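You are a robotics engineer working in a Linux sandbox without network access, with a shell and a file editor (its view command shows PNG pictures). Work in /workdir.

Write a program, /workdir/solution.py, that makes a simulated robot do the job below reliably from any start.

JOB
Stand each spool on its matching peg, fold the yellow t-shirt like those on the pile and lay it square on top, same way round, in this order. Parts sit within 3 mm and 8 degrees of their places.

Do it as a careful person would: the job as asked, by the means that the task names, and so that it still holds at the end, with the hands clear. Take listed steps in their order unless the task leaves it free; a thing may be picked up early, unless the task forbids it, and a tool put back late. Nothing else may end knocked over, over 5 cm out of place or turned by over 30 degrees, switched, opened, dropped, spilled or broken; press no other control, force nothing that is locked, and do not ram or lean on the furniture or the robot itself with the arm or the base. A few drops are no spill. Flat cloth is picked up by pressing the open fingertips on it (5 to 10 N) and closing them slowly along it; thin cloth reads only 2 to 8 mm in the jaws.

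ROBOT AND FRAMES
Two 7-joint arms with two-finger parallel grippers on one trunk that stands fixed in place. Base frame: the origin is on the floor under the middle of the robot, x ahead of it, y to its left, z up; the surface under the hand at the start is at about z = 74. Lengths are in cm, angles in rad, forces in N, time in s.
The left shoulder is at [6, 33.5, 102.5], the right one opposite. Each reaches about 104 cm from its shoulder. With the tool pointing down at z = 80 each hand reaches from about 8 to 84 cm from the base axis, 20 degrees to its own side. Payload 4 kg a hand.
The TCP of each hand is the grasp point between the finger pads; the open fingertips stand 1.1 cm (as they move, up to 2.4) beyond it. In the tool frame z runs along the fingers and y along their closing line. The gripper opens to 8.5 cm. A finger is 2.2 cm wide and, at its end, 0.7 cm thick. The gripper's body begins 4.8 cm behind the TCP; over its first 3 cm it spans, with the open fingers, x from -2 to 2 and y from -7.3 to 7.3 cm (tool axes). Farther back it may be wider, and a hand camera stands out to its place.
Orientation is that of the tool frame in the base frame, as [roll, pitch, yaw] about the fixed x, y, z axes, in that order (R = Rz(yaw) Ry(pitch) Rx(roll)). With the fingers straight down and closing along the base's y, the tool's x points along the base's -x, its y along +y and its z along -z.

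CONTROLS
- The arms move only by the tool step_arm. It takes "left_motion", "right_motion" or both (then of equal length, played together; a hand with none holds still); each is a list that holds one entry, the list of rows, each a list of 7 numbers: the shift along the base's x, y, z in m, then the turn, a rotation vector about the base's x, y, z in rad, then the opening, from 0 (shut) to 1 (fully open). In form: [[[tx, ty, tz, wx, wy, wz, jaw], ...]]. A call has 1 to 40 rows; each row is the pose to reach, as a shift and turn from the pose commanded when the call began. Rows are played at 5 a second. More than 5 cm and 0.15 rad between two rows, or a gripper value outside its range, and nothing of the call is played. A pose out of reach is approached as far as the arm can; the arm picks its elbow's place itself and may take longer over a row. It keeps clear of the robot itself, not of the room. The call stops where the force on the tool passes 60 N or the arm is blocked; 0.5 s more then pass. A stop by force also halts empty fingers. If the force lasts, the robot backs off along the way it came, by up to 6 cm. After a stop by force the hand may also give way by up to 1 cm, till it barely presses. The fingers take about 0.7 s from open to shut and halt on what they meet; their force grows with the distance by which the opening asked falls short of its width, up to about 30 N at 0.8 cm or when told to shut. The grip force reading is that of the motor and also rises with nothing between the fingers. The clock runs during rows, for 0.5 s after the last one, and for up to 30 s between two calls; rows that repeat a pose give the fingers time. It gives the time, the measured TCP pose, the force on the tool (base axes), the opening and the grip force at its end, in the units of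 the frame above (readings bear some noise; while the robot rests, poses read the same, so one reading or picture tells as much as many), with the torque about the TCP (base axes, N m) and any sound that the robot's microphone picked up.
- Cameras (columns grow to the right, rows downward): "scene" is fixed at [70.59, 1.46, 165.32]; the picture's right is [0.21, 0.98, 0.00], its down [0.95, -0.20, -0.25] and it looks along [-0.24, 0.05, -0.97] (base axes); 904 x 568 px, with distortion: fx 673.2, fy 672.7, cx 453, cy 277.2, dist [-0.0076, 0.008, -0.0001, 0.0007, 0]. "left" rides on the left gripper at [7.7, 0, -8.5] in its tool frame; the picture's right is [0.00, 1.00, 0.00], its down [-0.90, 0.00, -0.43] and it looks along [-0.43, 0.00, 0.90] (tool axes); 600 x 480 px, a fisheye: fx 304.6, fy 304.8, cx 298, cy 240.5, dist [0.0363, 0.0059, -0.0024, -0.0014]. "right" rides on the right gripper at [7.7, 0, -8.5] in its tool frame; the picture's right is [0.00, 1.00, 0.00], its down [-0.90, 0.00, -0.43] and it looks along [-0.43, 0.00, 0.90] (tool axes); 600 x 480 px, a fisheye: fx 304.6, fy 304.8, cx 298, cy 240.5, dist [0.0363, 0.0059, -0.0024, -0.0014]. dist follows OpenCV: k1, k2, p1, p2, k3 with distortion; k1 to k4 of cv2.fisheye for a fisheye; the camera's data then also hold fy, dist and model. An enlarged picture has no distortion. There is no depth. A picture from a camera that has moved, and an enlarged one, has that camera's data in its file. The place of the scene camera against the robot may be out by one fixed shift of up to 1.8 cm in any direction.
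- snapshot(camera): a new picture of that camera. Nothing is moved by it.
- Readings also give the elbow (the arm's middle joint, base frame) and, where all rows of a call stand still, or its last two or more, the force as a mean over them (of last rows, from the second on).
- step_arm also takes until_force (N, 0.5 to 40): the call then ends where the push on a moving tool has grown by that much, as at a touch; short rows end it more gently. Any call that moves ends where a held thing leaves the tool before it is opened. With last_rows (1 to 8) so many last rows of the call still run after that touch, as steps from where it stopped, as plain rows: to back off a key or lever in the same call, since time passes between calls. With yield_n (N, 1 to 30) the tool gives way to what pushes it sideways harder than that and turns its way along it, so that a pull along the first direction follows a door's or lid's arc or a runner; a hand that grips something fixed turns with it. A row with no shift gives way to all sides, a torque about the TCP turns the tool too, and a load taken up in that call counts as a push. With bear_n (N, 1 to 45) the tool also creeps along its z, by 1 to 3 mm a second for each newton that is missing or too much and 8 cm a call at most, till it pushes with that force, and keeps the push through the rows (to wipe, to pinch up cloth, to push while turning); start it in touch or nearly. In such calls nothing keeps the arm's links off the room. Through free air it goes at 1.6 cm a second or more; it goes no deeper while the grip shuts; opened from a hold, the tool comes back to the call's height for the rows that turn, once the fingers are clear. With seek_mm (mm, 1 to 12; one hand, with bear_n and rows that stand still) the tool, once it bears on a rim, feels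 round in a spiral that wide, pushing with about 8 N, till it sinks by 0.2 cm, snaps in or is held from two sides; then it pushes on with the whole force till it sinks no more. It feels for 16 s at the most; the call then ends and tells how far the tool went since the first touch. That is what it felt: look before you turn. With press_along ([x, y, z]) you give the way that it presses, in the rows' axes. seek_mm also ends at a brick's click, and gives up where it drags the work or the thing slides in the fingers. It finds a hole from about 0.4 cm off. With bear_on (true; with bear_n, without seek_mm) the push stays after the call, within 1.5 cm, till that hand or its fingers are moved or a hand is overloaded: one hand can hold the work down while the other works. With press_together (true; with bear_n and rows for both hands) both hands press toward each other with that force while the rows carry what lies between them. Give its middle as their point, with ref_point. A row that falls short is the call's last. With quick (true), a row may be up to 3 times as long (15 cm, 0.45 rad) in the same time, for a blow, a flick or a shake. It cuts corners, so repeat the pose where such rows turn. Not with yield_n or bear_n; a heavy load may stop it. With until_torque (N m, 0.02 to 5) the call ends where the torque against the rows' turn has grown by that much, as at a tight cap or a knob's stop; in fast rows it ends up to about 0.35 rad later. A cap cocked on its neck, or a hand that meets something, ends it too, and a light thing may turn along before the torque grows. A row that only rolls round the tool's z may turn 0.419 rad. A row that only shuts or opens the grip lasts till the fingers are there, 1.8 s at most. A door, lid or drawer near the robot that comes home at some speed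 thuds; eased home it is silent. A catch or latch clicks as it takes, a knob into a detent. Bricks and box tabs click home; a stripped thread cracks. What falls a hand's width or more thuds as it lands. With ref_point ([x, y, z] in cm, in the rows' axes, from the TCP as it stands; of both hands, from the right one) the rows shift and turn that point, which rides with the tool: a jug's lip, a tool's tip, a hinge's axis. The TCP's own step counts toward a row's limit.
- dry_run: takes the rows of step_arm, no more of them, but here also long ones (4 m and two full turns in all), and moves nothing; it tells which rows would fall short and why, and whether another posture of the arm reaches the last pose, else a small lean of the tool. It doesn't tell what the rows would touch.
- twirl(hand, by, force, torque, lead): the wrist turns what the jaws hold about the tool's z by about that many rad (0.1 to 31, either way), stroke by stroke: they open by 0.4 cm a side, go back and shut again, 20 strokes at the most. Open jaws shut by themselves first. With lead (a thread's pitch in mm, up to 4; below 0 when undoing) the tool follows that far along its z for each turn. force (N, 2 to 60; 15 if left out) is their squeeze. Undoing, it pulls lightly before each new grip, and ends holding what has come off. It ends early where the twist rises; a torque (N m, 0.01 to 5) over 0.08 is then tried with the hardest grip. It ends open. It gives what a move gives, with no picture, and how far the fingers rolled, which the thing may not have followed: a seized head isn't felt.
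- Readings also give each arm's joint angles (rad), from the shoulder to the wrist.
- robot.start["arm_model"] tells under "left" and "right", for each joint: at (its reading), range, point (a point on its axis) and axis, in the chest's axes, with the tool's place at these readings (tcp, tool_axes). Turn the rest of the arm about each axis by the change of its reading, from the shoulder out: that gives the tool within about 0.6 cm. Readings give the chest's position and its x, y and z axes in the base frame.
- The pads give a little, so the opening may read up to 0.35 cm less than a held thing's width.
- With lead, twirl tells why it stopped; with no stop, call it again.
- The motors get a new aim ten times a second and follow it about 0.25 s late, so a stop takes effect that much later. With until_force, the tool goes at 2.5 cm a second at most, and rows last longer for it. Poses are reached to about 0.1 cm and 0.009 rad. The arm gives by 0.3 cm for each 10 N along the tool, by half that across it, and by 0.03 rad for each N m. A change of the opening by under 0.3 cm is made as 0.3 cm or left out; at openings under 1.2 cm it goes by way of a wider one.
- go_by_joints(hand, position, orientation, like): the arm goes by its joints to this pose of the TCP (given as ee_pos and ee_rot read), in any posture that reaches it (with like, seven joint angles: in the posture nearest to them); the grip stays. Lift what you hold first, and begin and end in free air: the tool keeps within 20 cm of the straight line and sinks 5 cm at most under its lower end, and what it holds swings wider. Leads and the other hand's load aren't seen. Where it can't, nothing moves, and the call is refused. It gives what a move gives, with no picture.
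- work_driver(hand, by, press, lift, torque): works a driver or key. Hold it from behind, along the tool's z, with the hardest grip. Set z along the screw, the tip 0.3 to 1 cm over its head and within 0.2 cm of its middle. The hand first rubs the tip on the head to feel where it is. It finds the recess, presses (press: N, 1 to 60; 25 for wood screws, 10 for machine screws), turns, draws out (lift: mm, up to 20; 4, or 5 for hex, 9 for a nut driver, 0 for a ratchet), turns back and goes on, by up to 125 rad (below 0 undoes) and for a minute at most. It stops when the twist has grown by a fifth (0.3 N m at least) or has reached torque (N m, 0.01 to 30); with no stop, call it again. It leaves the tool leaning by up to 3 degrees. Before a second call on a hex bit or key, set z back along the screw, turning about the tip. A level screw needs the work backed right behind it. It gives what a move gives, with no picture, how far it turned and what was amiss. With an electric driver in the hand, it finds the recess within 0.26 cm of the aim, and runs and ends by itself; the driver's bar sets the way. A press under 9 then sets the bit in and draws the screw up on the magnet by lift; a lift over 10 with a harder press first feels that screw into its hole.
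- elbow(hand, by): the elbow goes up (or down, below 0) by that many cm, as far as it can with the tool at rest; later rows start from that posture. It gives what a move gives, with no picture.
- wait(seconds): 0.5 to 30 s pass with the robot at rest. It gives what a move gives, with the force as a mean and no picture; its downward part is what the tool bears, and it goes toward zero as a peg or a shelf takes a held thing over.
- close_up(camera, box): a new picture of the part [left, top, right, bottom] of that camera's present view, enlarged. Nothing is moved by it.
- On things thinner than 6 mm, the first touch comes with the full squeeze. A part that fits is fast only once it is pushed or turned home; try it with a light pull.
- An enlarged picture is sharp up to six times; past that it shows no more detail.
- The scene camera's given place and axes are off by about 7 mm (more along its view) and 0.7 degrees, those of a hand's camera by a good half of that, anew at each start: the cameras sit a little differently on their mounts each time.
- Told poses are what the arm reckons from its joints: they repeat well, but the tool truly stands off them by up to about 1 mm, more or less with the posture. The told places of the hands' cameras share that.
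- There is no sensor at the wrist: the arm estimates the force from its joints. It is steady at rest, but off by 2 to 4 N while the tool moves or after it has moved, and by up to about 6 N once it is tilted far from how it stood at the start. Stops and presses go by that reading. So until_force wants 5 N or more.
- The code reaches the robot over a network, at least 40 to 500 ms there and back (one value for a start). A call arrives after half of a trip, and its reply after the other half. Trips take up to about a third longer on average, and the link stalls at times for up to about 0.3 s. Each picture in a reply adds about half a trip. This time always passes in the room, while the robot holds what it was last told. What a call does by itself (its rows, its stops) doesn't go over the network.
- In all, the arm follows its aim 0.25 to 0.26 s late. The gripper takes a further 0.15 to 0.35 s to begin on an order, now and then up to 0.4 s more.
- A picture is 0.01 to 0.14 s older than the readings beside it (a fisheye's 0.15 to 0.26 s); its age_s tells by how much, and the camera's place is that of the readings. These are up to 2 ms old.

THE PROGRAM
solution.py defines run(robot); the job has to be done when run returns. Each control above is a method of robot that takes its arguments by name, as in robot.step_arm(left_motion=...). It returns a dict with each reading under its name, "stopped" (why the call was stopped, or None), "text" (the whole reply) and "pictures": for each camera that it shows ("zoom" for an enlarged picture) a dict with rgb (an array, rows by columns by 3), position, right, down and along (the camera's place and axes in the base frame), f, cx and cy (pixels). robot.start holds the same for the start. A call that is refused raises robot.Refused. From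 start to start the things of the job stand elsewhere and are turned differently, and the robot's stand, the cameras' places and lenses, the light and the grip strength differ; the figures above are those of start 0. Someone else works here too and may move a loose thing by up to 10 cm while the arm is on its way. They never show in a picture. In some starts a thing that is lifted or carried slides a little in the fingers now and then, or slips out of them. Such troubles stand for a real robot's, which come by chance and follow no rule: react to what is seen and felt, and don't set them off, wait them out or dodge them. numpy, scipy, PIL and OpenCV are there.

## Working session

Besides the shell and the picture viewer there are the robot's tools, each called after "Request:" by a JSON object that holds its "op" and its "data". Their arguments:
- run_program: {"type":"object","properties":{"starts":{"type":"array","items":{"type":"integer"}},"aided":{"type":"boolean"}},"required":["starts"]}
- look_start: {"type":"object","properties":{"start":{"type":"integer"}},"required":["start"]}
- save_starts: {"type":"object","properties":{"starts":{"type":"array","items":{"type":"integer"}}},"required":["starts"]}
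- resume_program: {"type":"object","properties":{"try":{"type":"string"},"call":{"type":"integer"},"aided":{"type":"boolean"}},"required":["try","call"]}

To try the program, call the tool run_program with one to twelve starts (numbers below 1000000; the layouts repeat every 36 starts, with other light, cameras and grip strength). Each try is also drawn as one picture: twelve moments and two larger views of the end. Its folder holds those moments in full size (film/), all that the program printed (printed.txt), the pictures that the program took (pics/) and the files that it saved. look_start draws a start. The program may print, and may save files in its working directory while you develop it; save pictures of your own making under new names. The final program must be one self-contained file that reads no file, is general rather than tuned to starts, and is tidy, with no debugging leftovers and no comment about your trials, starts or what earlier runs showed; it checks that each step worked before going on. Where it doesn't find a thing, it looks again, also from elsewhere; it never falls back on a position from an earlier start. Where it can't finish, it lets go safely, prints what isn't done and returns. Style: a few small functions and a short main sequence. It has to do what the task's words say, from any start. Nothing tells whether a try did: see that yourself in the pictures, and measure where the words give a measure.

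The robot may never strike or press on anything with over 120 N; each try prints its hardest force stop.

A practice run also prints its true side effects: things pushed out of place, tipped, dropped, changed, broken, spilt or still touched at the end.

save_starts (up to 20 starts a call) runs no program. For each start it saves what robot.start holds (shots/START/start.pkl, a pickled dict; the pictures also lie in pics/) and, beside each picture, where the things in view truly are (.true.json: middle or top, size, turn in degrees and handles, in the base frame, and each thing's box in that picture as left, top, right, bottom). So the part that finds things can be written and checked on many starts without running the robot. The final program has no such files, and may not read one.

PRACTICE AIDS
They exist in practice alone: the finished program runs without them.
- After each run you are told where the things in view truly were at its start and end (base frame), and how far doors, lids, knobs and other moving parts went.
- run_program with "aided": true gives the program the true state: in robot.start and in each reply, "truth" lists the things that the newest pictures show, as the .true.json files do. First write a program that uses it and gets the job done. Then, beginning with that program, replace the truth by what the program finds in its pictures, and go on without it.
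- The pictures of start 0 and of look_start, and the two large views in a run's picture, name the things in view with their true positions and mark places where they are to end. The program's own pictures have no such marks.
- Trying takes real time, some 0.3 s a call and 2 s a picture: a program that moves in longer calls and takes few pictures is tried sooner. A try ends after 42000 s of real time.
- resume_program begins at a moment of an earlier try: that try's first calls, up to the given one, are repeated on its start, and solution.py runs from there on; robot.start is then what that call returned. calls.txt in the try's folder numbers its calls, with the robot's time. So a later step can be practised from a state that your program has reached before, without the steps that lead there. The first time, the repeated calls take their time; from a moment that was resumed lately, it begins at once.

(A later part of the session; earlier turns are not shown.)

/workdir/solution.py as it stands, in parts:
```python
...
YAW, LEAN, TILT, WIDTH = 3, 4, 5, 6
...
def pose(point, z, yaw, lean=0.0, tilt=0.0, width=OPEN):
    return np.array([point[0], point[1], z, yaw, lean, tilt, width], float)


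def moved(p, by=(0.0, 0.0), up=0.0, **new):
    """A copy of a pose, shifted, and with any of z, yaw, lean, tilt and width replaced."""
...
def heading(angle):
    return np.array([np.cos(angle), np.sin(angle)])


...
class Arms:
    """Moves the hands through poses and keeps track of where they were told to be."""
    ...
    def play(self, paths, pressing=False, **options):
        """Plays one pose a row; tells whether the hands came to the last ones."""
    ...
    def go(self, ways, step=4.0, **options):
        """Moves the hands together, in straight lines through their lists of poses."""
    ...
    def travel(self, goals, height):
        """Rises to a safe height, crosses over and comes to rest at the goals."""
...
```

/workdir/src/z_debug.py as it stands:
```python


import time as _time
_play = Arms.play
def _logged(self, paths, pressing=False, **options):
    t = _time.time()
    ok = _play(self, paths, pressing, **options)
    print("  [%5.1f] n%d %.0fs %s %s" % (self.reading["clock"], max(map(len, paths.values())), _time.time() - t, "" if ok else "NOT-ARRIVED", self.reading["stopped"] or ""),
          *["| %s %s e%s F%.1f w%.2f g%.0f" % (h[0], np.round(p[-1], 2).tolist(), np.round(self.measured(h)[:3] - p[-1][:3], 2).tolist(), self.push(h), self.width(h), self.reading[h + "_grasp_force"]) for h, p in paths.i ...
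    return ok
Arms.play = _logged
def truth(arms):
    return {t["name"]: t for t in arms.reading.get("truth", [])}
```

```bash
cd /workdir && cat dev/base.py && cat dev/cam.py dev/data.py dev/cat.py dev/last.sh && cat solution.py | sed -n '/^def truth/,$p'
```

```text
import time
import numpy as np
import cv2
from scipy.spatial.transform import Rotation as Rot

DOWN = Rot.from_euler("xyz", [np.pi, 0, np.pi])
SHOULDER = {"left": np.array([6, 33.5, 102.5]), "right": np.array([6, -33.5, 102.5])}
REV = {"left": np.pi, "right": -np.pi}
HANDS = ("left", "right")
TIP = 2.35
T0 = 74.0

def ori(yaw=0.0, lean=0.0, tilt=0.0):
    """yaw 0: camera toward the robot. lean>0: fingers point toward the camera's side. tilt>0: toward tool +y"""
    return Rot.from_euler("z", yaw) * DOWN * Rot.from_euler("y", lean) * Rot.from_euler("x", -tilt)

def tcp(pose):
    """pose = x,y,z of the lowest fingertip point, yaw, lean, tilt, opening cm"""
    R = ori(*pose[3:6]); M = R.as_matrix()
    off = TIP * M[:, 2] - 0.9 * np.clip(M[2, 0] * 6, -1, 1) * M[:, 0]
    return np.array(pose[:3]) - off, R

def reach(h, pose):
    p, R = tcp(pose)
    return np.linalg.norm(p - 31 * R.as_matrix()[:, 2] - SHOULDER[h])

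class Rig:
    def __init__(s, robot):
        s.r = robot
        s.last = robot.start
        s.pos, s.rot, s.pose = {}, {}, {}
        for h in HANDS:
            s.sync(h)
    def sync(s, h):
        s.pos[h] = np.array(s.last[h + "_ee_pos"], float)
        s.rot[h] = Rot.from_euler("xyz", s.last[h + "_ee_rot"])
        M = s.rot[h].as_matrix()
        yaw = np.arctan2(-M[1, 0], -M[0, 0])
        mid = 2.5 if h == "left" else -2.5
        yaw = (yaw - mid + np.pi) % (2 * np.pi) - np.pi + mid
        lean = np.arcsin(M[2, 0])
        z = ori(yaw, lean).inv().apply(M[:, 2])
        pose = np.array([0, 0, 0, yaw, lean, np.arctan2(z[1], z[2]), s.pose[h][6] if h in s.pose else (s.last[h + "_gripper_width"] if s.last[h + "_grasp_force"] < 2 else 0)])
        pose[:3] = s.pos[h] - tcp(pose)[0]
        s.pose[h] = pose
    def rows(s, h, path):
        out = []
        for q in path:
            p, R = tcp(q)
            out.append([float(v) for v in [*((p - s.pos[h]) / 100), *(R * s.rot[h].inv()).as_rotvec(), np.clip(q[6] / 8.5, 0, 1)]])
        return [out]
    def play(s, paths, **kw):
        n = max(len(p) for p in paths.values())
        paths = {h: list(p) + [p[-1]] * (n - len(p)) for h, p in paths.items()}
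        for a in range(0, n, 40):
            t = time.time()
            s.last = s.r.step_arm(**{h + "_motion": s.rows(h, p[a:a + 40]) for h, p in paths.items()}, **kw)
            err = {}
            for h, p in paths.items():
                s.pose[h] = np.array(p[a:a + 40][-1], float)
                s.pos[h], s.rot[h] = tcp(s.pose[h])
                err[h] = np.round(s.last[h + "_ee_pos"] - s.pos[h], 2).tolist(), round((Rot.from_euler("xyz", s.last[h + "_ee_rot"]) * s.rot[h].inv()).magnitude(), 3)
                if s.last["stopped"] or kw or np.linalg.norm(err[h][0]) > 0.8: s.sync(h)
            print("rows", min(40, n - a), "real %.0f" % (time.time() - t), "clock", s.last["clock"], s.last["stopped"] or "",
                  *[f"\n   {h[0]} tip {np.round(s.pose[h][:3],2).tolist()} err {err[h]} F {s.last[h + '_force']} w {s.last[h + '_gripper_width']} g {s.last[h+'_grasp_force']}" for h in paths], flush=True)
            if s.last["stopped"]: break
        return s.last
    def go(s, step=4.0, turn=0.13, kw={}, **ways):
        """ways: hand -> list of poses (equal count)"""
        out = {h: [] for h in ways}
        cur = {h: s.pose[h] for h in ways}
        for k in range(len(next(iter(ways.values())))):
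            nxt = {h: np.array([c if v is None else v for c, v in zip(cur[h], ways[h][k])], float) for h in ways}
            n = max(int(np.ceil(max(1, (np.linalg.norm((nxt[h] - cur[h])[:3]) + 2.5 * np.abs(nxt[h] - cur[h])[4:6].sum()) / step, np.linalg.norm((nxt[h] - cur[h])[3:6]) / turn))) for h in ways)
            for h in ways: out[h] += [cur[h] + (nxt[h] - cur[h]) * i / n for i in range(1, n + 1)]
            cur = nxt
        return s.play(out, **kw)
    def shirt(s):
        for t in s.last.get("truth", []):
            if t["name"] == "yellow t-shirt":
                print({k: v for k, v in t.items() if k not in("name","corners")}); return t

def D(dx=0, dy=0, dz=0, yaw=0, lean=0, tilt=0, w=0):
    return np.array([dx, dy, dz, yaw, lean, tilt, w], float)

def least_lean(h, poses, lo=0.0, lim=70.5):
    for lean in np.arange(lo, 1.0, 0.02):
        if all(reach(h, [*p[:4], lean, *p[5:]]) < lim for p in poses): break
    return lean


def snap(g, hands=HANDS, scene=True):
    for h in hands: g.r.snapshot(camera=h)
    if scene: g.r.close_up(camera="scene", box=[60,150,530,568])

def pinch(g, P, inward, follow=1.0, n=9):
    g.go(**{h: [P[h] + D(dz=7)] for h in P})
    g.go(**{h: [P[h] + D(dz=1.5), P[h] + D(dz=.6), P[h], P[h]] for h in P}, step=3)
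    paths = {}
    for h, d in inward.items():
        w = P[h][6]
        paths[h] = [P[h] + D(d[0] * follow * f * (w - .4) / 2, d[1] * follow * f * (w - .4) / 2, .15 * f, w=-f * w) for f in [*np.linspace(0, 1 - 1.2 / w, n)[1:], 1, 1]]
    return g.play(paths)

def side_fold(g, x0, yc, s, half=9.0, zend=(1.3, 1.4)):
    w = 4.4
    spots = {"left": (2.2, 11.9), "right": (29.5, 19.6)}
    P = {}
    for h, (u, v) in spots.items():
        p = np.array([x0 + u, yc + s * (v + w / 2), T0 - .15, REV[h], 0, s * .04, w])
        q = p.copy(); q[1] = yc + s * (2 * half - v - 4)
        top = p.copy(); top[2] += 8
        p[4] = least_lean(h, [p, q, top], 0.5 if h == "left" and s > 0 else .3)
        P[h] = p
    pinch(g, P, {h: (0, -s) for h in HANDS})
    snap(g, scene=False)
    paths = {}
    for (h, (u, v)), ze in zip(spots.items(), zend):
        d = v + .2 - half
        p = g.pose[h]
        paths[h] = []
        for t in np.linspace(0, np.pi, 13)[1:]:
            k = 1 - 0.1 * abs(np.sin(2 * t))
            q = p.copy(); q[1] = yc + s * (half + d * k * np.cos(t)); q[2] = T0 + .4 + (ze - .4) * t / np.pi + (d-.3) * k * np.sin(t)
            paths[h].append(q)
    g.play(paths)
    snap(g, scene=False)
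    g.play({h: [g.pose[h] + D(w=2)] + [g.pose[h] + D(dy=-s * k, w=2) for k in (1, 2.5, 4, 5)] + [g.pose[h] + D(dy=-s * 5.5, dz=k, w=2) for k in (2, 5, 9)] for h in HANDS})
    snap(g, scene=False)
    g.shirt()

def half_fold(g, x0, yc, xf=48.6):
    w, e = 4.6, 3.4
    S = {"left": 1, "right": -1}
    P = {h: np.array([x0 + e - w / 2, yc + 6 * s, T0 - .05, 1.5 * np.pi * s, -.3, .08 * s, w]) for h, s in S.items()}
    pinch(g, P, {h: (1, 0) for h in HANDS})
    snap(g)
    R = 19.1 - e
    P = dict(g.pose)
    def at(x, z): return {h: np.array([x, P[h][1], z, *P[h][3:]]) for h in HANDS}
    t0 = .35
    way = [at(P["left"][0] - 2, T0 + 1.5), at(xf - R * np.cos(t0), T0 + .5 + R * np.sin(t0))]
    g.go(**{h: [p[h] for p in way] for h in HANDS}, step=2)
    snap(g); g.shirt()
    way = []
    for t in np.linspace(t0, np.pi, 21)[1:]:
        k = 1 - .08 * min(1, (t - t0) / .5) - .04 * abs(np.sin(2 * t)) * (t > 1.57)
        way.append(at(xf - R * k * np.cos(t), T0 + .5 + R * k * np.sin(t) + 2.3 * max(0, t / 1.57 - 1)))
    g.play({h: [p[h] for p in way[:10]] for h in HANDS})
    snap(g); g.shirt()
    g.play({h: [p[h] for p in way[10:]] for h in HANDS})
    snap(g); g.shirt()
    g.play({h: [g.pose[h] + D(w=2.5)] + [g.pose[h] + D(dx=k, dz=.2, w=2.5) for k in (1, 2.5, 4, 5)] + [g.pose[h] + D(dx=5.5, dz=k, w=2.5) for k in (2, 5, 9)] for h in HANDS})
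    snap(g, scene=False)
    g.shirt()

def lift_packet(g, xf, yc, e=3.6, w=4.8, depth=0.0):
    P = {"right": np.array([xf + e - w / 2, yc, T0 + depth, -1.5 * np.pi, 0, -.08, w])}
    pinch(g, P, {"right": (1, 0)})
    side(g)
    p = g.pose["right"]
    L = 20.2 - e
    g.go(right=[p + D(dx=L * (1 - np.cos(t)) * .9, dz=L * np.sin(t) * .95) for t in np.linspace(0, 1.57, 6)[1:]] + [[p[0] + L*.9, None, T0 + 26, None, None, 0, None]], step=3)
    side(g); g.shirt()

def side(g, box=[200, 120, 400, 320]):
    g.r.close_up(camera="left", box=box)

def lay_packet(g, c, turn, e=3.6, top=78.0, drag=2.0):
    L = 20.2 - e
    a = np.array([np.cos(turn), np.sin(turn)])
    def at(s, z, tilt): return np.array([*(np.array(c) + a * s), z, -.5 * np.pi + turn, 0, tilt, 0])
    g.go(right=[at(10 + drag, top + L + 4, .3)], step=3)
    side(g); g.shirt()
    way = [at(10 + drag, top + L + .5, .3)]
    for f in np.linspace(0, 1, 9)[1:]:
        t = f * np.pi / 2
        k = 1 - .1 * np.sin(2 * t)
        way.append(at(10 + drag * (1 - f) - L * k * np.sin(t), top + .5 + 1.2 * f + L * k * np.cos(t), .3 + .4 * f))
    g.go(right=way[:5], step=2); side(g)
    g.go(right=way[5:], step=2); side(g); g.shirt()
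    g.r.snapshot(camera="right")
    p = g.pose["right"]
    g.play({"right": [p + D(w=2, dz=.3)] + [p + D(*(-a * k), dz=.3, w=2) for k in (1, 2.5, 4, 5)] + [p + D(*(-a * 5.5), dz=k, w=2) for k in (2, 5, 9)]})
    side(g); g.shirt()
    g.go(right=[[c[0] - 5, c[1], 100, 0, 0, 0, 8.5]])
    g.r.snapshot(camera="right")
    g.r.close_up(camera="right", box=[150, 120, 450, 400])
import json, numpy as np, cv2
def load(path):
    path=path.replace('.png','').replace('.json','')
    p=json.load(open(path+'.json')); p={k:(np.array(v) if isinstance(v,list) else v) for k,v in p.items()}
    p['rgb']=cv2.imread(path+'.png')[:,:,::-1].copy(); return p
def project(p, P):
    d=np.asarray(P,float)-p['position']
    x,y,z=d@p['right'],d@p['down'],d@p['along']
    m=p.get('model'); k=p.get('dist')
    if m=='fisheye':
        r=np.hypot(x,y)+1e-9; t=np.arctan2(r,z); td=t*(1+k[0]*t**2+k[1]*t**4+k[2]*t**6+k[3]*t**8)
        u,v=x/r*td,y/r*td
    else:
        u,v=x/z,y/z
        if k is not None:
            r2=u*u+v*v; s=1+k[0]*r2+k[1]*r2**2+k[4]*r2**3
            u,v=u*s+2*k[2]*u*v+k[3]*(r2+2*u*u), v*s+k[2]*(r2+2*v*v)+2*k[3]*u*v
    return np.stack([p['f']*u+p['cx'],p.get('fy',p['f'])*v+p['cy']],-1)
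def topview(p,x0,x1,y0,y1,z,s=10,grid=5):
    # far x at top, left y at left (as the robot sees it)
    xs=x1-(np.arange(int((x1-x0)*s))+.5)/s; ys=y1-(np.arange(int((y1-y0)*s))+.5)/s
    X,Y=np.meshgrid(xs,ys,indexing='ij')
    uv=project(p,np.stack([X,Y,np.full_like(X,z)],-1)).astype(np.float32)
    im=cv2.remap(p['rgb'],uv[...,0],uv[...,1],cv2.INTER_LINEAR)[:,:,::-1].copy()
    if grid:
        ov=im.copy()
        for x in np.arange(np.ceil(x0/grid)*grid,x1,grid):
            r=int((x1-x)*s); cv2.line(ov,(0,r),(im.shape[1],r),(255,255,255),1); cv2.putText(im,'%g'%x,(0,r-2),0,.4,(255,0,255),1); cv2.putText(ov,'%g'%x,(0,r-2),0,.4,(255,0,255),1)
        for y in np.arange(np.ceil(y0/grid)*grid,y1,grid):
            c=int((y1-y)*s); cv2.line(ov,(c,0),(c,im.shape[0]),(255,255,255),1); cv2.putText(im,'%g'%y,(c+2,10),0,.4,(255,0,255),1); cv2.putText(ov,'%g'%y,(c+2,10),0,.4,(255,0,255),1)
        im=cv2.addWeighted(im,.75,ov,.25,0)
    return im
import json,pickle,numpy as np
def start(i):
    th={}
    for c in ('scene','left','right'):
        for t in json.load(open(f'/workdir/shots/{i}/pics/000_{c}.true.json'))['things']: th[t['name']]=t
    return pickle.load(open(f'/workdir/shots/{i}/start.pkl','rb')),th
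import sys, cv2, numpy as np
# usage: cat.py out cols height files...
out, cols, H = sys.argv[1], int(sys.argv[2]), int(sys.argv[3])
ims=[]
for f in sys.argv[4:]:
    im=cv2.imread(f); im=cv2.resize(im,(int(im.shape[1]*H/im.shape[0]),H),interpolation=cv2.INTER_AREA)
    cv2.putText(im,f.split('/')[-1][:-4],(4,14),0,0.5,(255,0,255),1)
    ims.append(im)
rows=[np.hstack(ims[i:i+cols]) for i in range(0,len(ims),cols)]
W=max(r.shape[1] for r in rows)
cv2.imwrite(out,np.vstack([np.pad(r,((0,0),(0,W-r.shape[1]),(0,0))) for r in rows]))
#!/bin/bash
# last.sh cols height pattern... : contact sheet of the newest run
R=$(ls -d /workdir/runs/* | tail -1); c=$1; h=$2; shift; shift
cd $R/pics; f=""; for p in "$@"; do f="$f $(ls *$p*.png | grep -v '^000')"; done
python3 /workdir/dev/cat.py /workdir/dev/o.jpg $c $h $f; date
def truth(arms):
    return {t["name"]: t for t in arms.reading.get("truth", [])}

def run(robot):
    arms = Arms(robot)
    T = truth(arms)
    R = lambda p: {"right": p}; L = lambda p: {"left": p}
    arms.travel({"left": pose((64, 14), 100, 0), "right": pose((56, -45), 100, 0)}, 95)
    robot.snapshot(camera="left"); robot.snapshot(camera="right")
    arms.travel({"left": pose((62, 12), 98, np.pi / 2, .1), "right": pose((54, -45), 100, -np.pi, .35)}, 95)
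    robot.snapshot(camera="left"); robot.snapshot(camera="right")
    arms.travel({"left": pose((52, 14), 100, np.pi, .35), "right": pose((54, -22), 106, -np.pi, .4)}, 95)
    robot.snapshot(camera="left"); arms.reading = {**arms.reading, **robot.snapshot(camera="right")}
    T.update(truth(arms))
    H = np.array(T["spool holder"]["centre"][:2])
    for k, n in ((4, "green"), (3, "orange")):
        c = np.array(T[n + " spool"]["centre"][:2]); peg = H + [4.6 * (k - 2), 0]
        lean = least_angle("left", [pose(c, 82, np.pi), pose(peg, 82, np.pi)], "lean", .2, .7)
        off = heading(0) * np.tan(lean) * (77.3 - 74.9)
        arms.travel(L(pose(c + off, 81, np.pi, lean, 0, 4.6)), 81)
        robot.close_up(camera="left", box=[190, 170, 410, 390])
        arms.go(L([moved(arms.aim["left"], z=74.9)]), step=2)
        arms.go(L([moved(arms.aim["left"], width=0)]))
        robot.close_up(camera="left", box=[190, 170, 410, 390])
        arms.travel(L(pose(peg + off - [5, 0], 81.2, np.pi, lean, 0, 0)), 81.2)
        robot.close_up(camera="left", box=[190, 170, 410, 390])
        print([t for t in robot.snapshot(camera="left")["truth"] if t["name"] == n + " spool"])
        arms.go(L([moved(arms.aim["left"], (5, 0)), pose(peg + off, 80.2, np.pi, lean, 0, 0)]))
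        arms.go(L([moved(arms.aim["left"], z=75.6)]), step=.5, until_force=7)
        print(arms.reading["text"][:200])
        arms.go(L([moved(arms.aim["left"], width=4.4)]))
        arms.go(L([moved(arms.aim["left"], z=82)]))
        robot.close_up(camera="left", box=[190, 170, 410, 390])
    arms.travel({"left": pose((50, 45), 100, np.pi, .35), "right": pose((60, 2), 100, -np.pi, .4)}, 95)
    robot.snapshot(camera="right")
    arms.travel({"right": pose((60, -4), 100, -np.pi / 2, .5)}, 95)
    robot.snapshot(camera="right")
    arms.travel({"right": pose((62, 2), 100, 0, -.3)}, 95)
    robot.snapshot(camera="right")
```

```bash
cd /workdir && ls runs/012_start0 runs/012_start0/pics && cd runs/012_start0/pics && python3 /workdir/dev/cat.py /workdir/dev/o.jpg 3 400 $(ls *.png | grep -v '^000' | head -6) && cat ../calls.txt | head -50
```

```text
runs/012_start0:
calls.txt
film
film.png
pics
printed.txt
solution.py

runs/012_start0/pics:
000_left.json
000_left.png
000_right.json
000_right.png
000_scene.json
000_scene.png
002_left.json
002_left.png
003_right.json
003_right.png
006_left.json
006_left.png
007_right.json
007_right.png
009_left.json
009_left.png
010_right.json
010_right.png
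013_zoom.json
013_zoom.png
016_zoom.json
016_zoom.png
019_zoom.json
019_zoom.png
020_left.json
020_left.png
026_zoom.json
026_zoom.png
028_zoom.json
028_zoom.png
032_zoom.json
032_zoom.png
034_zoom.json
034_zoom.png
035_left.json
035_left.png
042_zoom.json
042_zoom.png
045_right.json
045_right.png
047_right.json
047_right.png
050_right.json
050_right.png
1 2.6 s step_arm
2 2.8 s snapshot
3 3.1 s snapshot
4 9.3 s step_arm
5 9.6 s snapshot
6 9.9 s snapshot
7 13.7 s step_arm
8 14.0 s snapshot
9 14.3 s snapshot
10 16.7 s step_arm
11 17.0 s close_up
12 18.6 s step_arm
13 20.6 s step_arm
14 20.8 s close_up
15 23.7 s step_arm
16 23.9 s close_up
17 24.2 s snapshot
18 25.6 s step_arm
19 28.5 s step_arm
20 29.8 s step_arm
21 30.9 s step_arm
22 31.2 s close_up
23 33.9 s step_arm
24 34.1 s close_up
25 35.7 s step_arm
26 37.7 s step_arm
27 37.9 s close_up
28 40.5 s step_arm
29 40.7 s close_up
30 41.0 s snapshot
31 42.6 s step_arm
32 45.5 s step_arm
33 47.0 s step_arm
34 48.1 s step_arm
35 48.4 s close_up
36 52.1 s step_arm
37 52.4 s snapshot
38 56.2 s step_arm
39 56.4 s snapshot
40 60.4 s step_arm
41 60.6 s snapshot
```

View /workdir/dev/o.jpg

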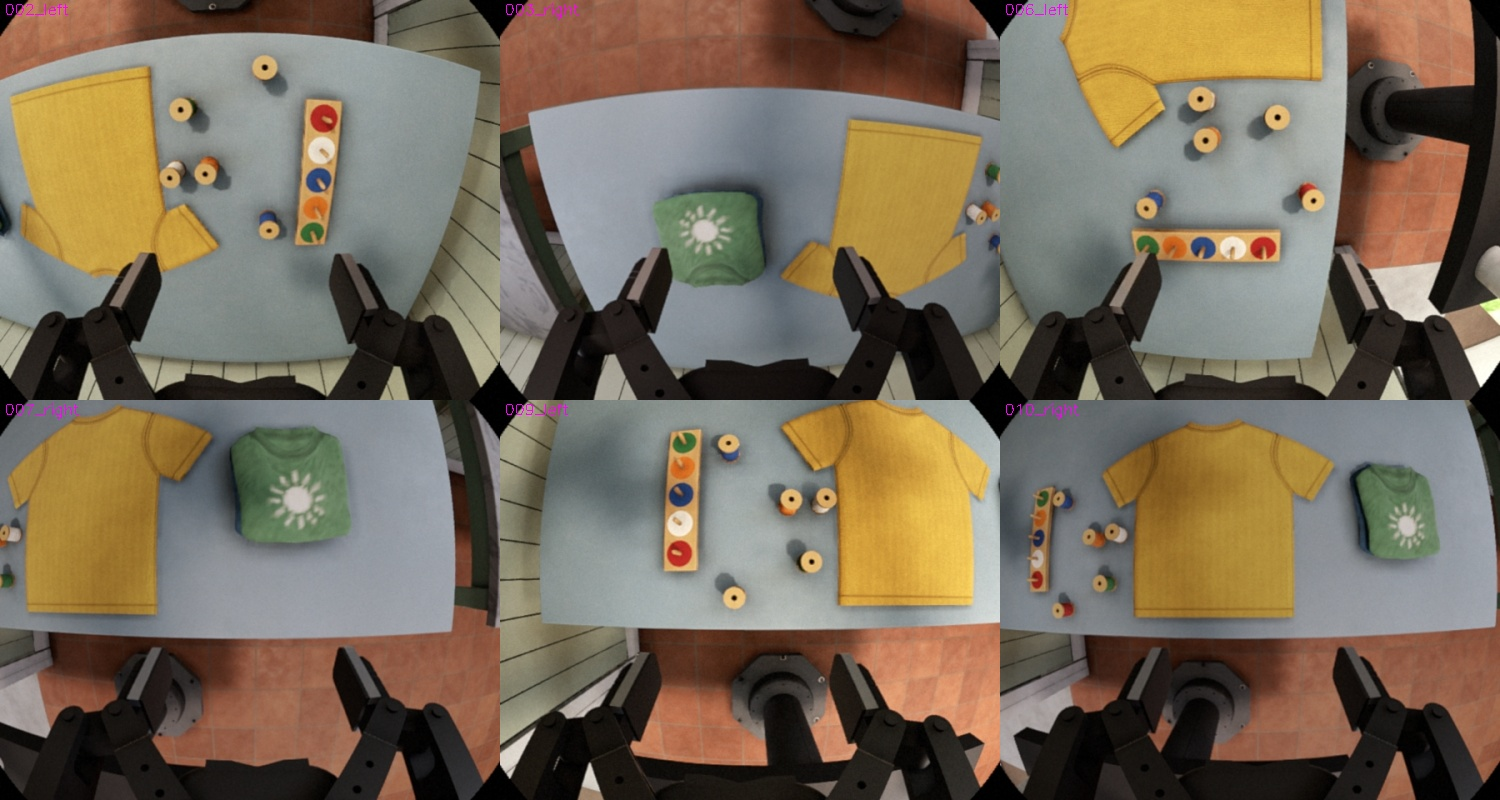

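```bash
cd /workdir/runs/012_start0/pics && python3 /workdir/dev/cat.py /workdir/dev/o.jpg 4 340 013_zoom.png 016_zoom.png 019_zoom.png 026_zoom.png 028_zoom.png 032_zoom.png 034_zoom.png 042_zoom.png 020_left.png 045_right.png 047_right.png; cd /workdir/runs; python3 /workdir/dev/cat.py /workdir/dev/o2.jpg 3 380 $(for s in 2 15 33; do ls 012_start$s/pics/*_left.png | grep -v 000_ | head -3; done)
```

```text
(no output)
```

View /workdir/dev/o.jpg

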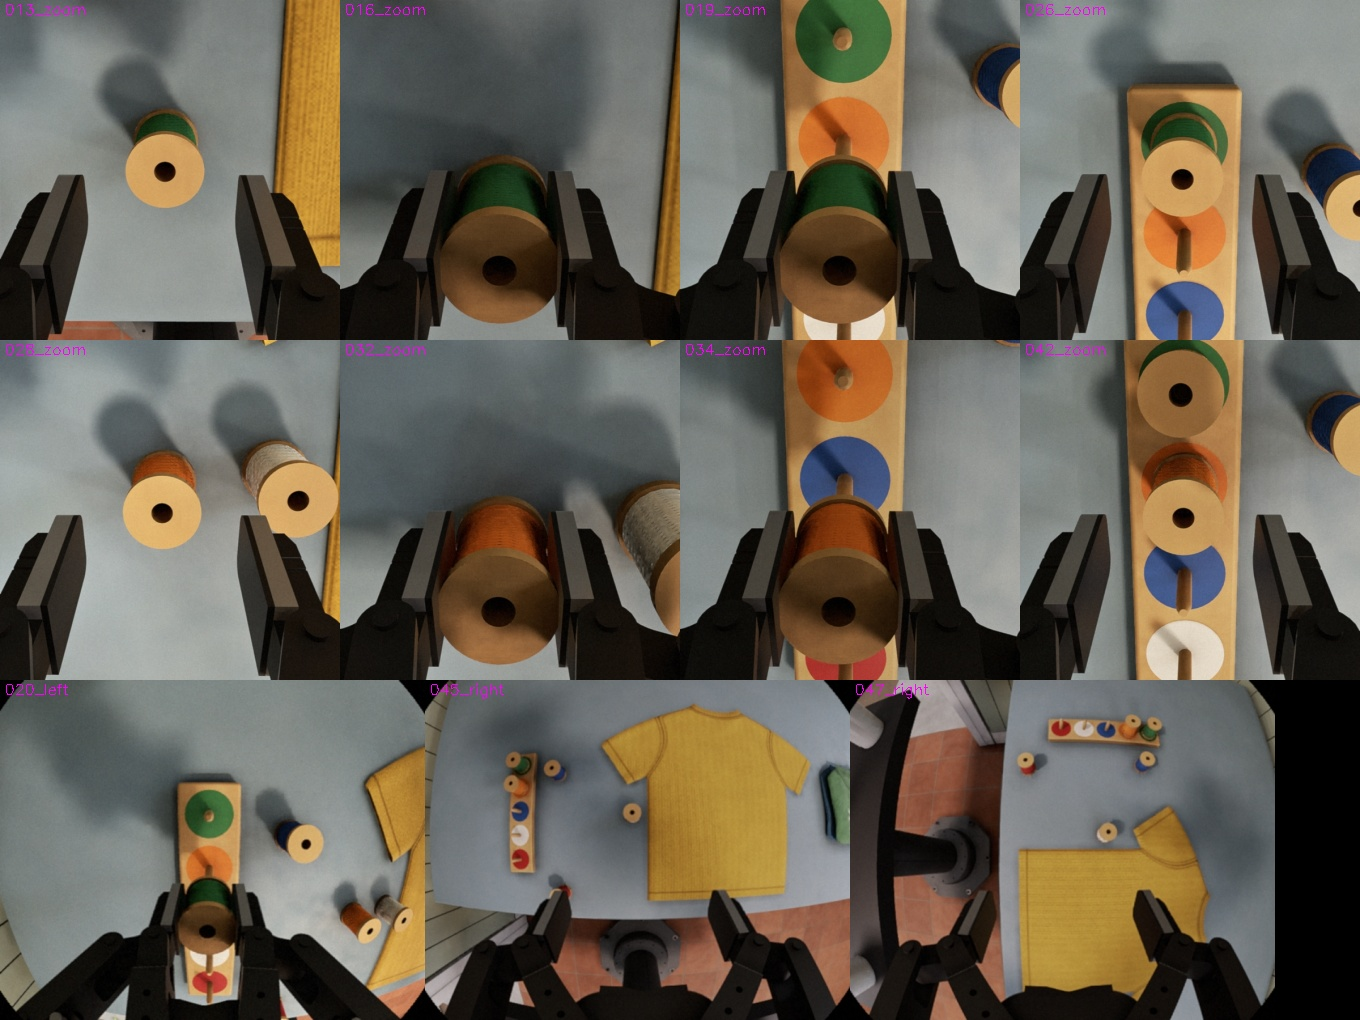

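View /workdir/dev/o2.jpg

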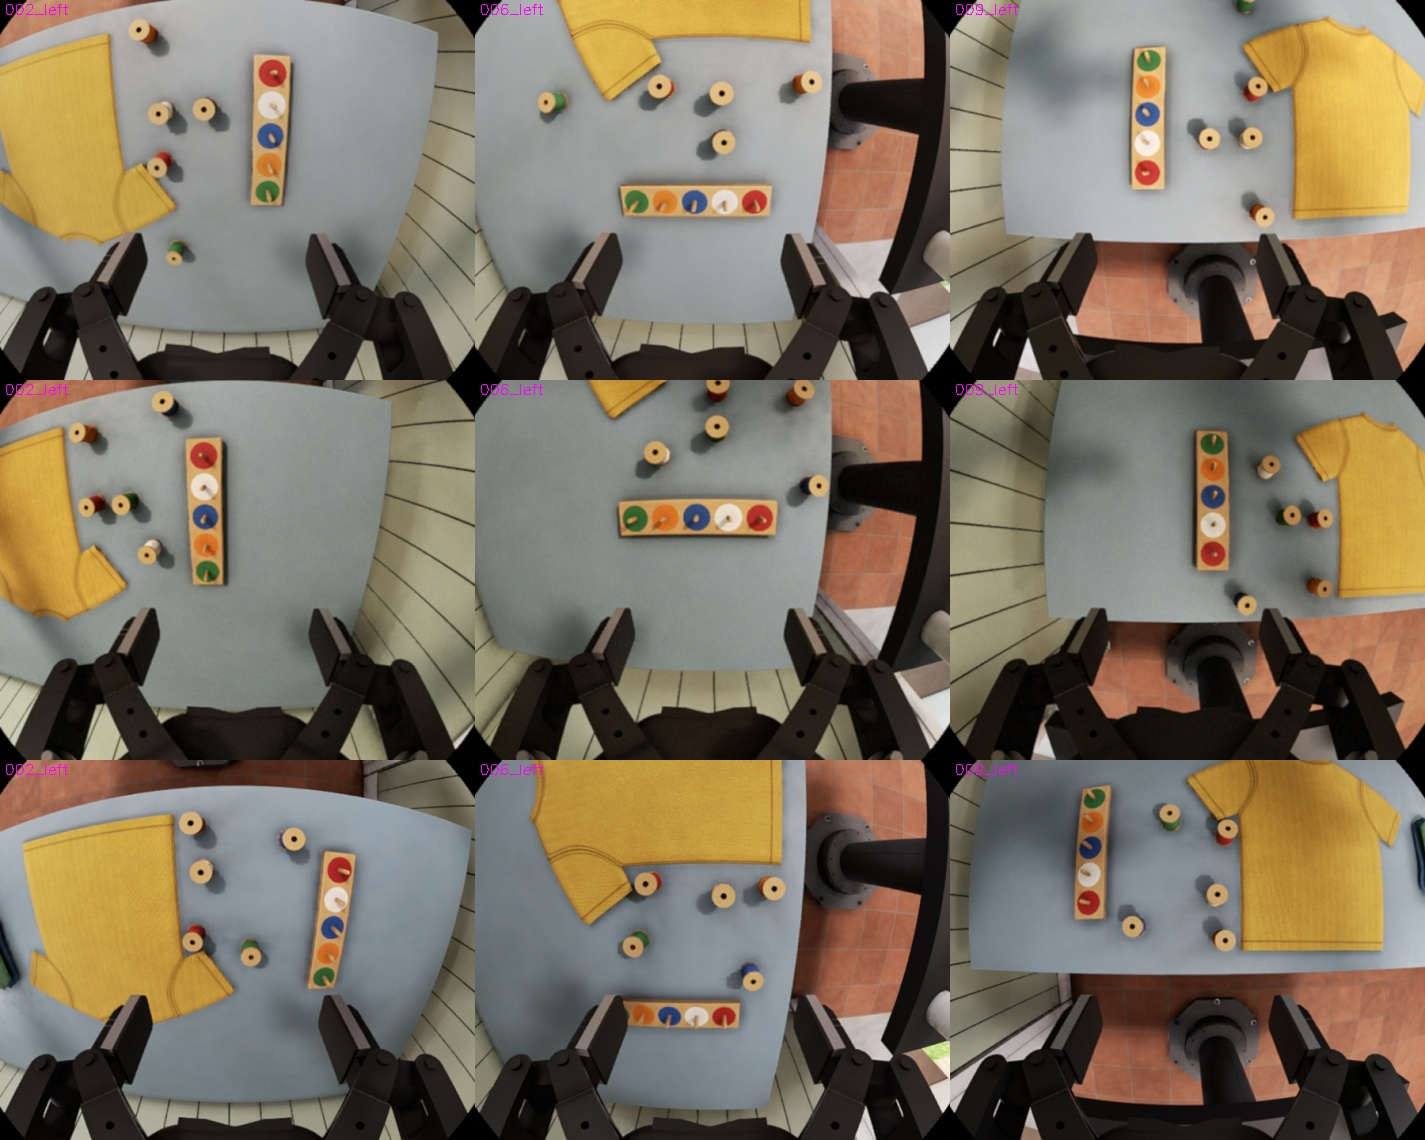

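```bash
cd /workdir/runs; ls 008_start7/pics/*.png 009_start7/pics/*.png 010_start7/pics/*.png 011_start7/pics/*.png | xargs -n1 | awk -F/ '{printf "%s/%s ", substr($1,1,3),$3}'; echo; grep -h "centre" 008_start7/printed.txt 009_start7/printed.txt 010_start7/printed.txt 011_start7/printed.txt | cut -c1-420
```

```text
008/000_left.png 008/000_right.png 008/000_scene.png 008/007_left.png 008/008_right.png 008/011_left.png 008/012_right.png 008/014_left.png 008/015_right.png 008/020_left.png 008/022_right.png 008/024_left.png 008/025_right.png 008/028_left.png 008/029_right.png 008/032_left.png 008/033_right.png 008/034_zoom.png 009/035_zoom.png 009/040_left.png 009/041_right.png 009/042_zoom.png 009/044_left.png 009/045_right.png 009/046_zoom.png 009/049_left.png 009/050_right.png 009/051_zoom.png 009/053_left.png 009/054_right.png 009/055_zoom.png 009/058_left.png 009/059_right.png 009/061_left.png 009/062_right.png 009/063_zoom.png 010/065_zoom.png 010/072_zoom.png 010/074_zoom.png 010/077_zoom.png 010/079_zoom.png 010/082_zoom.png 010/083_right.png 010/086_zoom.png 010/089_right.png 010/090_zoom.png 010/091_zoom.png 011/093_zoom.png 011/098_zoom.png 011/100_zoom.png 011/101_zoom.png 011/113_zoom.png 011/114_zoom.png 
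{'centre': [67.4, -17.4, 74.4], 'top_z': 75.8, 'own_corners': [[47.1, -29.5, 74.2], [47.3, -12.3, 75.8], [76.6, -20.5, 75.3], [77.7, -37.5, 74.3]], 'lies_open': 0.79, 'neck': [85.5, -14.4, 74.2]}
{'centre': [67.4, -15.3, 74.7], 'top_z': 76.4, 'own_corners': [[47.5, -18.8, 75.7], [47.4, -12.8, 75.8], [76.5, -20.9, 75.2], [77.2, -10.9, 75.8]], 'lies_open': 0.55, 'neck': [85.4, -14.9, 74.2]}
{'centre': [50.0, -15.3, 75.7], 'top_z': 82.1, 'own_corners': [[32.7, -18.6, 81.4], [32.4, -11.8, 81.2], [58.8, -20.9, 75.2], [59.4, -10.9, 75.8]], 'lies_open': 0.5, 'neck': [67.6, -14.9, 74.2]}
{'centre': [54.4, -15.3, 78.1], 'top_z': 90.9, 'own_corners': [[50.0, -18.7, 90.2], [49.6, -12.0, 89.9], [58.8, -20.9, 75.1], [59.4, -10.9, 75.8]], 'lies_open': 0.29, 'neck': [67.6, -14.9, 74.2]}
{'centre': [57.8, -15.3, 75.3], 'top_z': 78.9, 'own_corners': [[62.0, -18.6, 78.2], [61.6, -11.9, 77.9], [58.8, -20.9, 74.7], [59.5, -10.8, 75.2]], 'lies_open': 0.27, 'neck': [67.6, -14.9, 74.2]}
{'centre': [58.1, -15.3, 75.2], 'top_z': 77.9, 'own_corners': [[68.4, -18.7, 75.3], [68.8, -12.4, 74.6], [58.8, -20.9, 74.8], [59.5, -10.8, 75.3]], 'lies_open': 0.27, 'neck': [67.6, -14.9, 74.2]}
{'centre': [66.6, -15.7, 92.5], 'top_z': 101.9, 'own_corners': [[68.0, -19.7, 83.0], [69.2, -13.4, 81.6], [63.5, -19.3, 92.1], [67.3, -12.3, 90.6]], 'lies_open': 0.1, 'neck': [68.7, -16.6, 82.4]}
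{'centre': [71.0, -55.5, 90.7], 'top_z': 100.1, 'own_corners': [[71.9, -52.0, 80.3], [68.6, -57.5, 79.3], [75.6, -53.2, 90.5], [69.4, -58.5, 89.0]], 'lies_open': 0.1, 'neck': [70.2, -54.6, 80.8]}
{'centre': [59.8, -51.6, 79.7], 'top_z': 82.5, 'own_corners': [[70.9, -49.2, 78.1], [67.2, -60.0, 78.5], [62.4, -46.3, 81.3], [60.1, -56.1, 79.8]], 'lies_open': 0.25, 'neck': [69.0, -55.0, 78.4]}
{'centre': [59.8, -51.6, 79.7], 'top_z': 82.1, 'own_corners': [[70.8, -49.2, 77.8], [67.1, -60.0, 78.4], [62.5, -46.2, 81.2], [60.0, -56.1, 79.8]], 'lies_open': 0.26, 'neck': [69.0, -54.9, 78.4]}
{'centre': [59.6, -51.6, 79.5], 'top_z': 81.8, 'own_corners': [[71.1, -48.7, 77.6], [66.5, -61.1, 78.1], [62.5, -46.3, 80.8], [59.7, -56.4, 79.8]], 'lies_open': 0.26, 'neck': [68.9, -54.9, 77.7]}
{'centre': [59.6, -51.6, 79.3], 'top_z': 81.5, 'own_corners': [[70.9, -48.7, 77.1], [66.7, -61.1, 78.0], [62.5, -46.2, 80.5], [59.7, -56.4, 79.8]], 'lies_open': 0.27, 'neck': [69.0, -54.9, 77.8]}
```

```bash
cd /workdir/runs; python3 ../dev/cat.py ../dev/o.jpg 4 350 008_start7/pics/034_zoom.png 009_start7/pics/061_left.png 009_start7/pics/063_zoom.png 010_start7/pics/072_zoom.png 010_start7/pics/074_zoom.png 010_start7/pics/077_zoom.png 010_start7/pics/079_zoom.png 010_start7/pics/082_zoom.png 010_start7/pics/090_zoom.png 010_start7/pics/091_zoom.png 011_start7/pics/113_zoom.png 011_start7/pics/114_zoom.png
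```

```text
(no output)
```

View /workdir/dev/o.jpg

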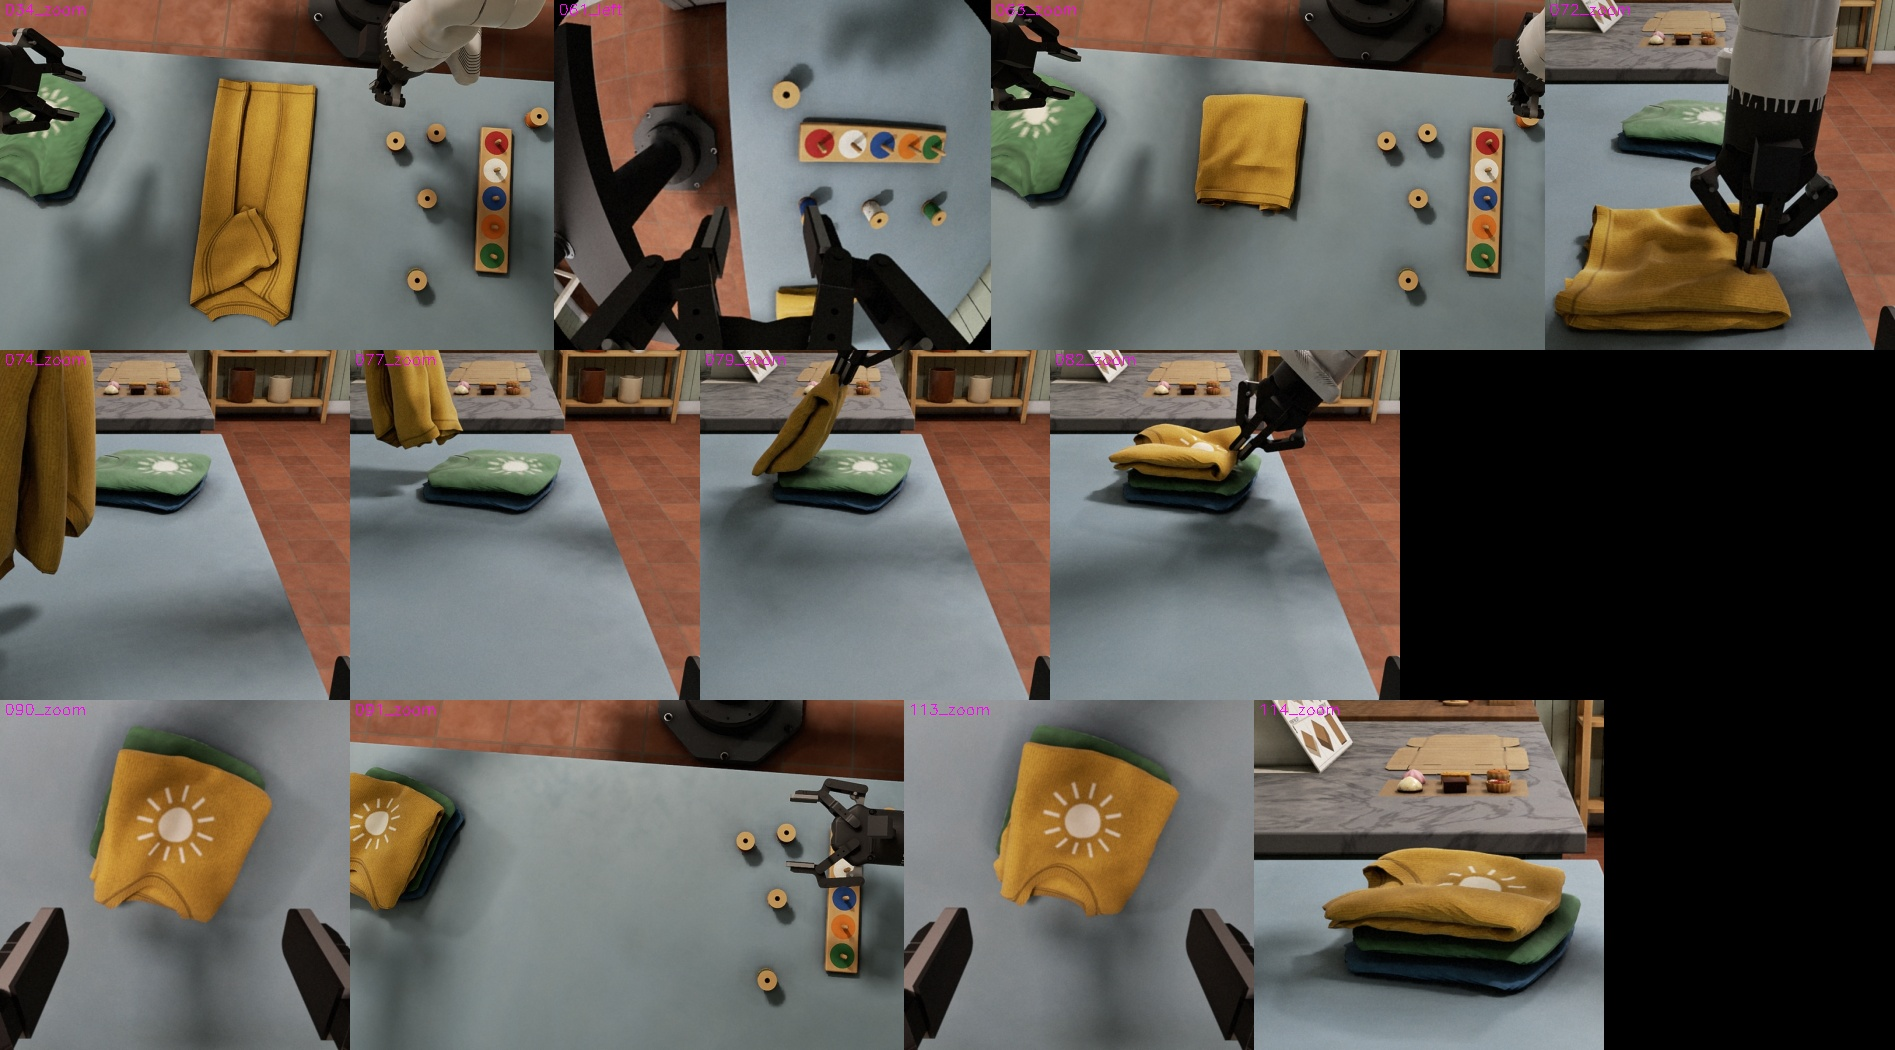

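```bash
cd /workdir && tail -5 runs/009_start7/calls.txt && sed -n '/^def run/,$p' runs/010_start7/solution.py && cat >> src/z_debug.py <<'EOF'
def shirt_truth(arms, c=None, turn=0.0):
    t = truth(arms).get("yellow t-shirt")
    if not t: return print("shirt not in view")
    f = lambda p: np.round(p, 1).tolist()
    if c is not None:
        f = lambda p: np.round([(np.array(p[:2]) - c) @ heading(turn), (np.array(p[:2]) - c) @ heading(turn + np.pi / 2), p[2]], 1).tolist()
    print("  SHIRT c", f(t["centre"]), "top", t["top_z"], "open", t["lies_open"], "neck", f(t["neck"]), "corners", [f(p) for p in t["own_corners"]], flush=True)
EOF
cat > dev/x_common.py <<'EOF'

R = lambda p: {"right": p}
L = lambda p: {"left": p}
C, TURN = np.array([59.0, -51.8]), np.radians(-20)
def side(arms, box=(200, 120, 400, 320)):
    arms.reading = {**arms.reading, **arms.robot.close_up(camera="left", box=list(box))}
def pinch(arms, grips, inward):
    arms.travel({h: moved(p, up=5) for h, p in grips.items()}, 84)
    arms.go({h: [moved(p, up=1.5), moved(p, up=.6), p, p] for h, p in grips.items()}, step=3, pressing=True)
    paths = {}
    for h, p in grips.items():
        w = p[WIDTH]
        paths[h] = [moved(p, np.array(inward[h]) * f * (w - .4) / 2, .15 * f, width=(1 - f) * w) for f in [*np.linspace(0, 1 - 1.2 / w, 9)[1:], 1, 1]]
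    arms.play(paths, pressing=True)
def at(s, z, tilt, w=0, lat=0):
    return pose(C + s * heading(TURN) + lat * heading(TURN + np.pi / 2), z, -np.pi / 2 + TURN, 0, tilt, w)
def finish(arms):
    p = arms.aim["right"]; a = heading(TURN)
    arms.play(R([moved(p, up=.3, width=2)] + [moved(p, -a * k, .3, width=2) for k in (1, 2.5, 4, 5)] + [moved(p, -a * 5.5, k, width=2) for k in (2, 5, 9)]))
    side(arms)
    arms.go(R([pose(C + 5 * a, 98, TURN - np.pi, .1)]))
    arms.robot.snapshot(camera="right")
    arms.reading = {**arms.reading, **arms.robot.close_up(camera="right", box=[170, 80, 430, 340])}
    shirt_truth(arms, C, TURN)
EOF
cat > dev/x.py <<'EOF'
def run(robot):
    arms = Arms(robot)
    arms.travel({"left": pose((60, 5), 90, 1.5 * np.pi, 1.0)}, 90) if False else None
    print(arms.aim)
EOF
grep -n "left" runs/010_start7/printed.txt | head; head -12 runs/010_start7/printed.txt
```

```text
48 64.5 s snapshot
49 68.5 s step_arm
50 68.7 s snapshot
51 68.9 s snapshot
52 69.1 s close_up
def run(robot):
    g = Rig(robot)
    g.go(left=[[56, 12, 92, np.pi/2, 1.5, 0, 8.5]])
    lift_packet(g, 48.5, -15.2)
    lay_packet(g, (59, -51.8), np.radians(-20))
    snap(g, hands=())
rows 27 real 7 clock 75.3  
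   l tip [56.0, 12.0, 92.0] err ([-0.07, 0.07, 0.03], 0.01) F [-2.4, 0.5, 1.0] w 8.53 g 0.0
rows 7 real 4 clock 78.1  
   r tip [49.7, -15.2, 81.0] err ([0.06, -0.11, 0.07], 0.007) F [0.1, 0.9, 0.3] w 4.72 g 0.0
rows 5 real 12 clock 79.8  
   r tip [49.7, -15.2, 74.0] err ([0.12, -0.11, 0.29], 0.003) F [-1.1, -1.0, 8.6] w 4.72 g 0.7
rows 10 real 55 clock 83.2  
   r tip [51.9, -15.2, 74.15] err ([0.06, -0.03, 0.49], 0.005) F [-3.8, 0.1, 11.0] w 0.36 g 39.7
rows 14 real 63 clock 87.6  
   r tip [66.84, -15.2, 100.0] err ([0.02, 0.02, 0.02], 0.006) F [0.4, -0.3, 0.6] w 0.36 g 40.3
{'centre': [66.6, -15.7, 92.5], 'top_z': 101.9, 'own_corners': [[68.0, -19.7, 83.0], [69.2, -13.4, 81.6], [63.5, -19.3, 92.1], [67.3, -12.3, 90.6]], 'lies_open': 0.1, 'neck': [68.7, -16.6, 82.4]}
rows 22 real 67 clock 92.9  
```

```bash
cd /workdir && cat > dev/mk.sh <<'EOF'
#!/bin/bash
cd /workdir; cat src/a_motion.py src/z_debug.py dev/x_common.py dev/x.py > solution.py; python3 -c "import ast;ast.parse(open('solution.py').read())"
EOF
chmod +x dev/mk.sh; cat > dev/x.py <<'EOF'
def run(robot):
    arms = Arms(robot)
    arms.go(L([pose((56, 12), 92, np.pi / 2, 1.5)]))
    pinch(arms, R(pose((48.5 + 3.6 - 2.4, -15.2), 74.0, -1.5 * np.pi, 0, -.08, 4.8)), R((1, 0)))
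    p = arms.aim["right"]; n = 16.6
    arms.go(R([moved(p, (n * (1 - np.cos(t)) * .9, 0), n * np.sin(t) * .95) for t in np.linspace(0, 1.57, 6)[1:]] + [moved(p, (n * .9, 0), z=99, tilt=0)]), step=3)
    arms.go(R([at(19, 98, .3)]), step=3)
    side(arms); shirt_truth(arms, C, TURN)
    arms.go(R([at(19, 93.5, .3), at(16.5, 90, .35), at(12, 87.5, .4)]), step=2)
    side(arms); shirt_truth(arms, C, TURN)
    arms.go(R([at(4, 85.5, .55)]), step=2)
    side(arms); shirt_truth(arms, C, TURN)
    arms.go(R([at(-4, 82.5, .7), at(-8.6, 79.7, .8)]), step=2)
    side(arms); shirt_truth(arms, C, TURN)
    finish(arms)
EOF
dev/mk.sh
```

```text
(no output)
```

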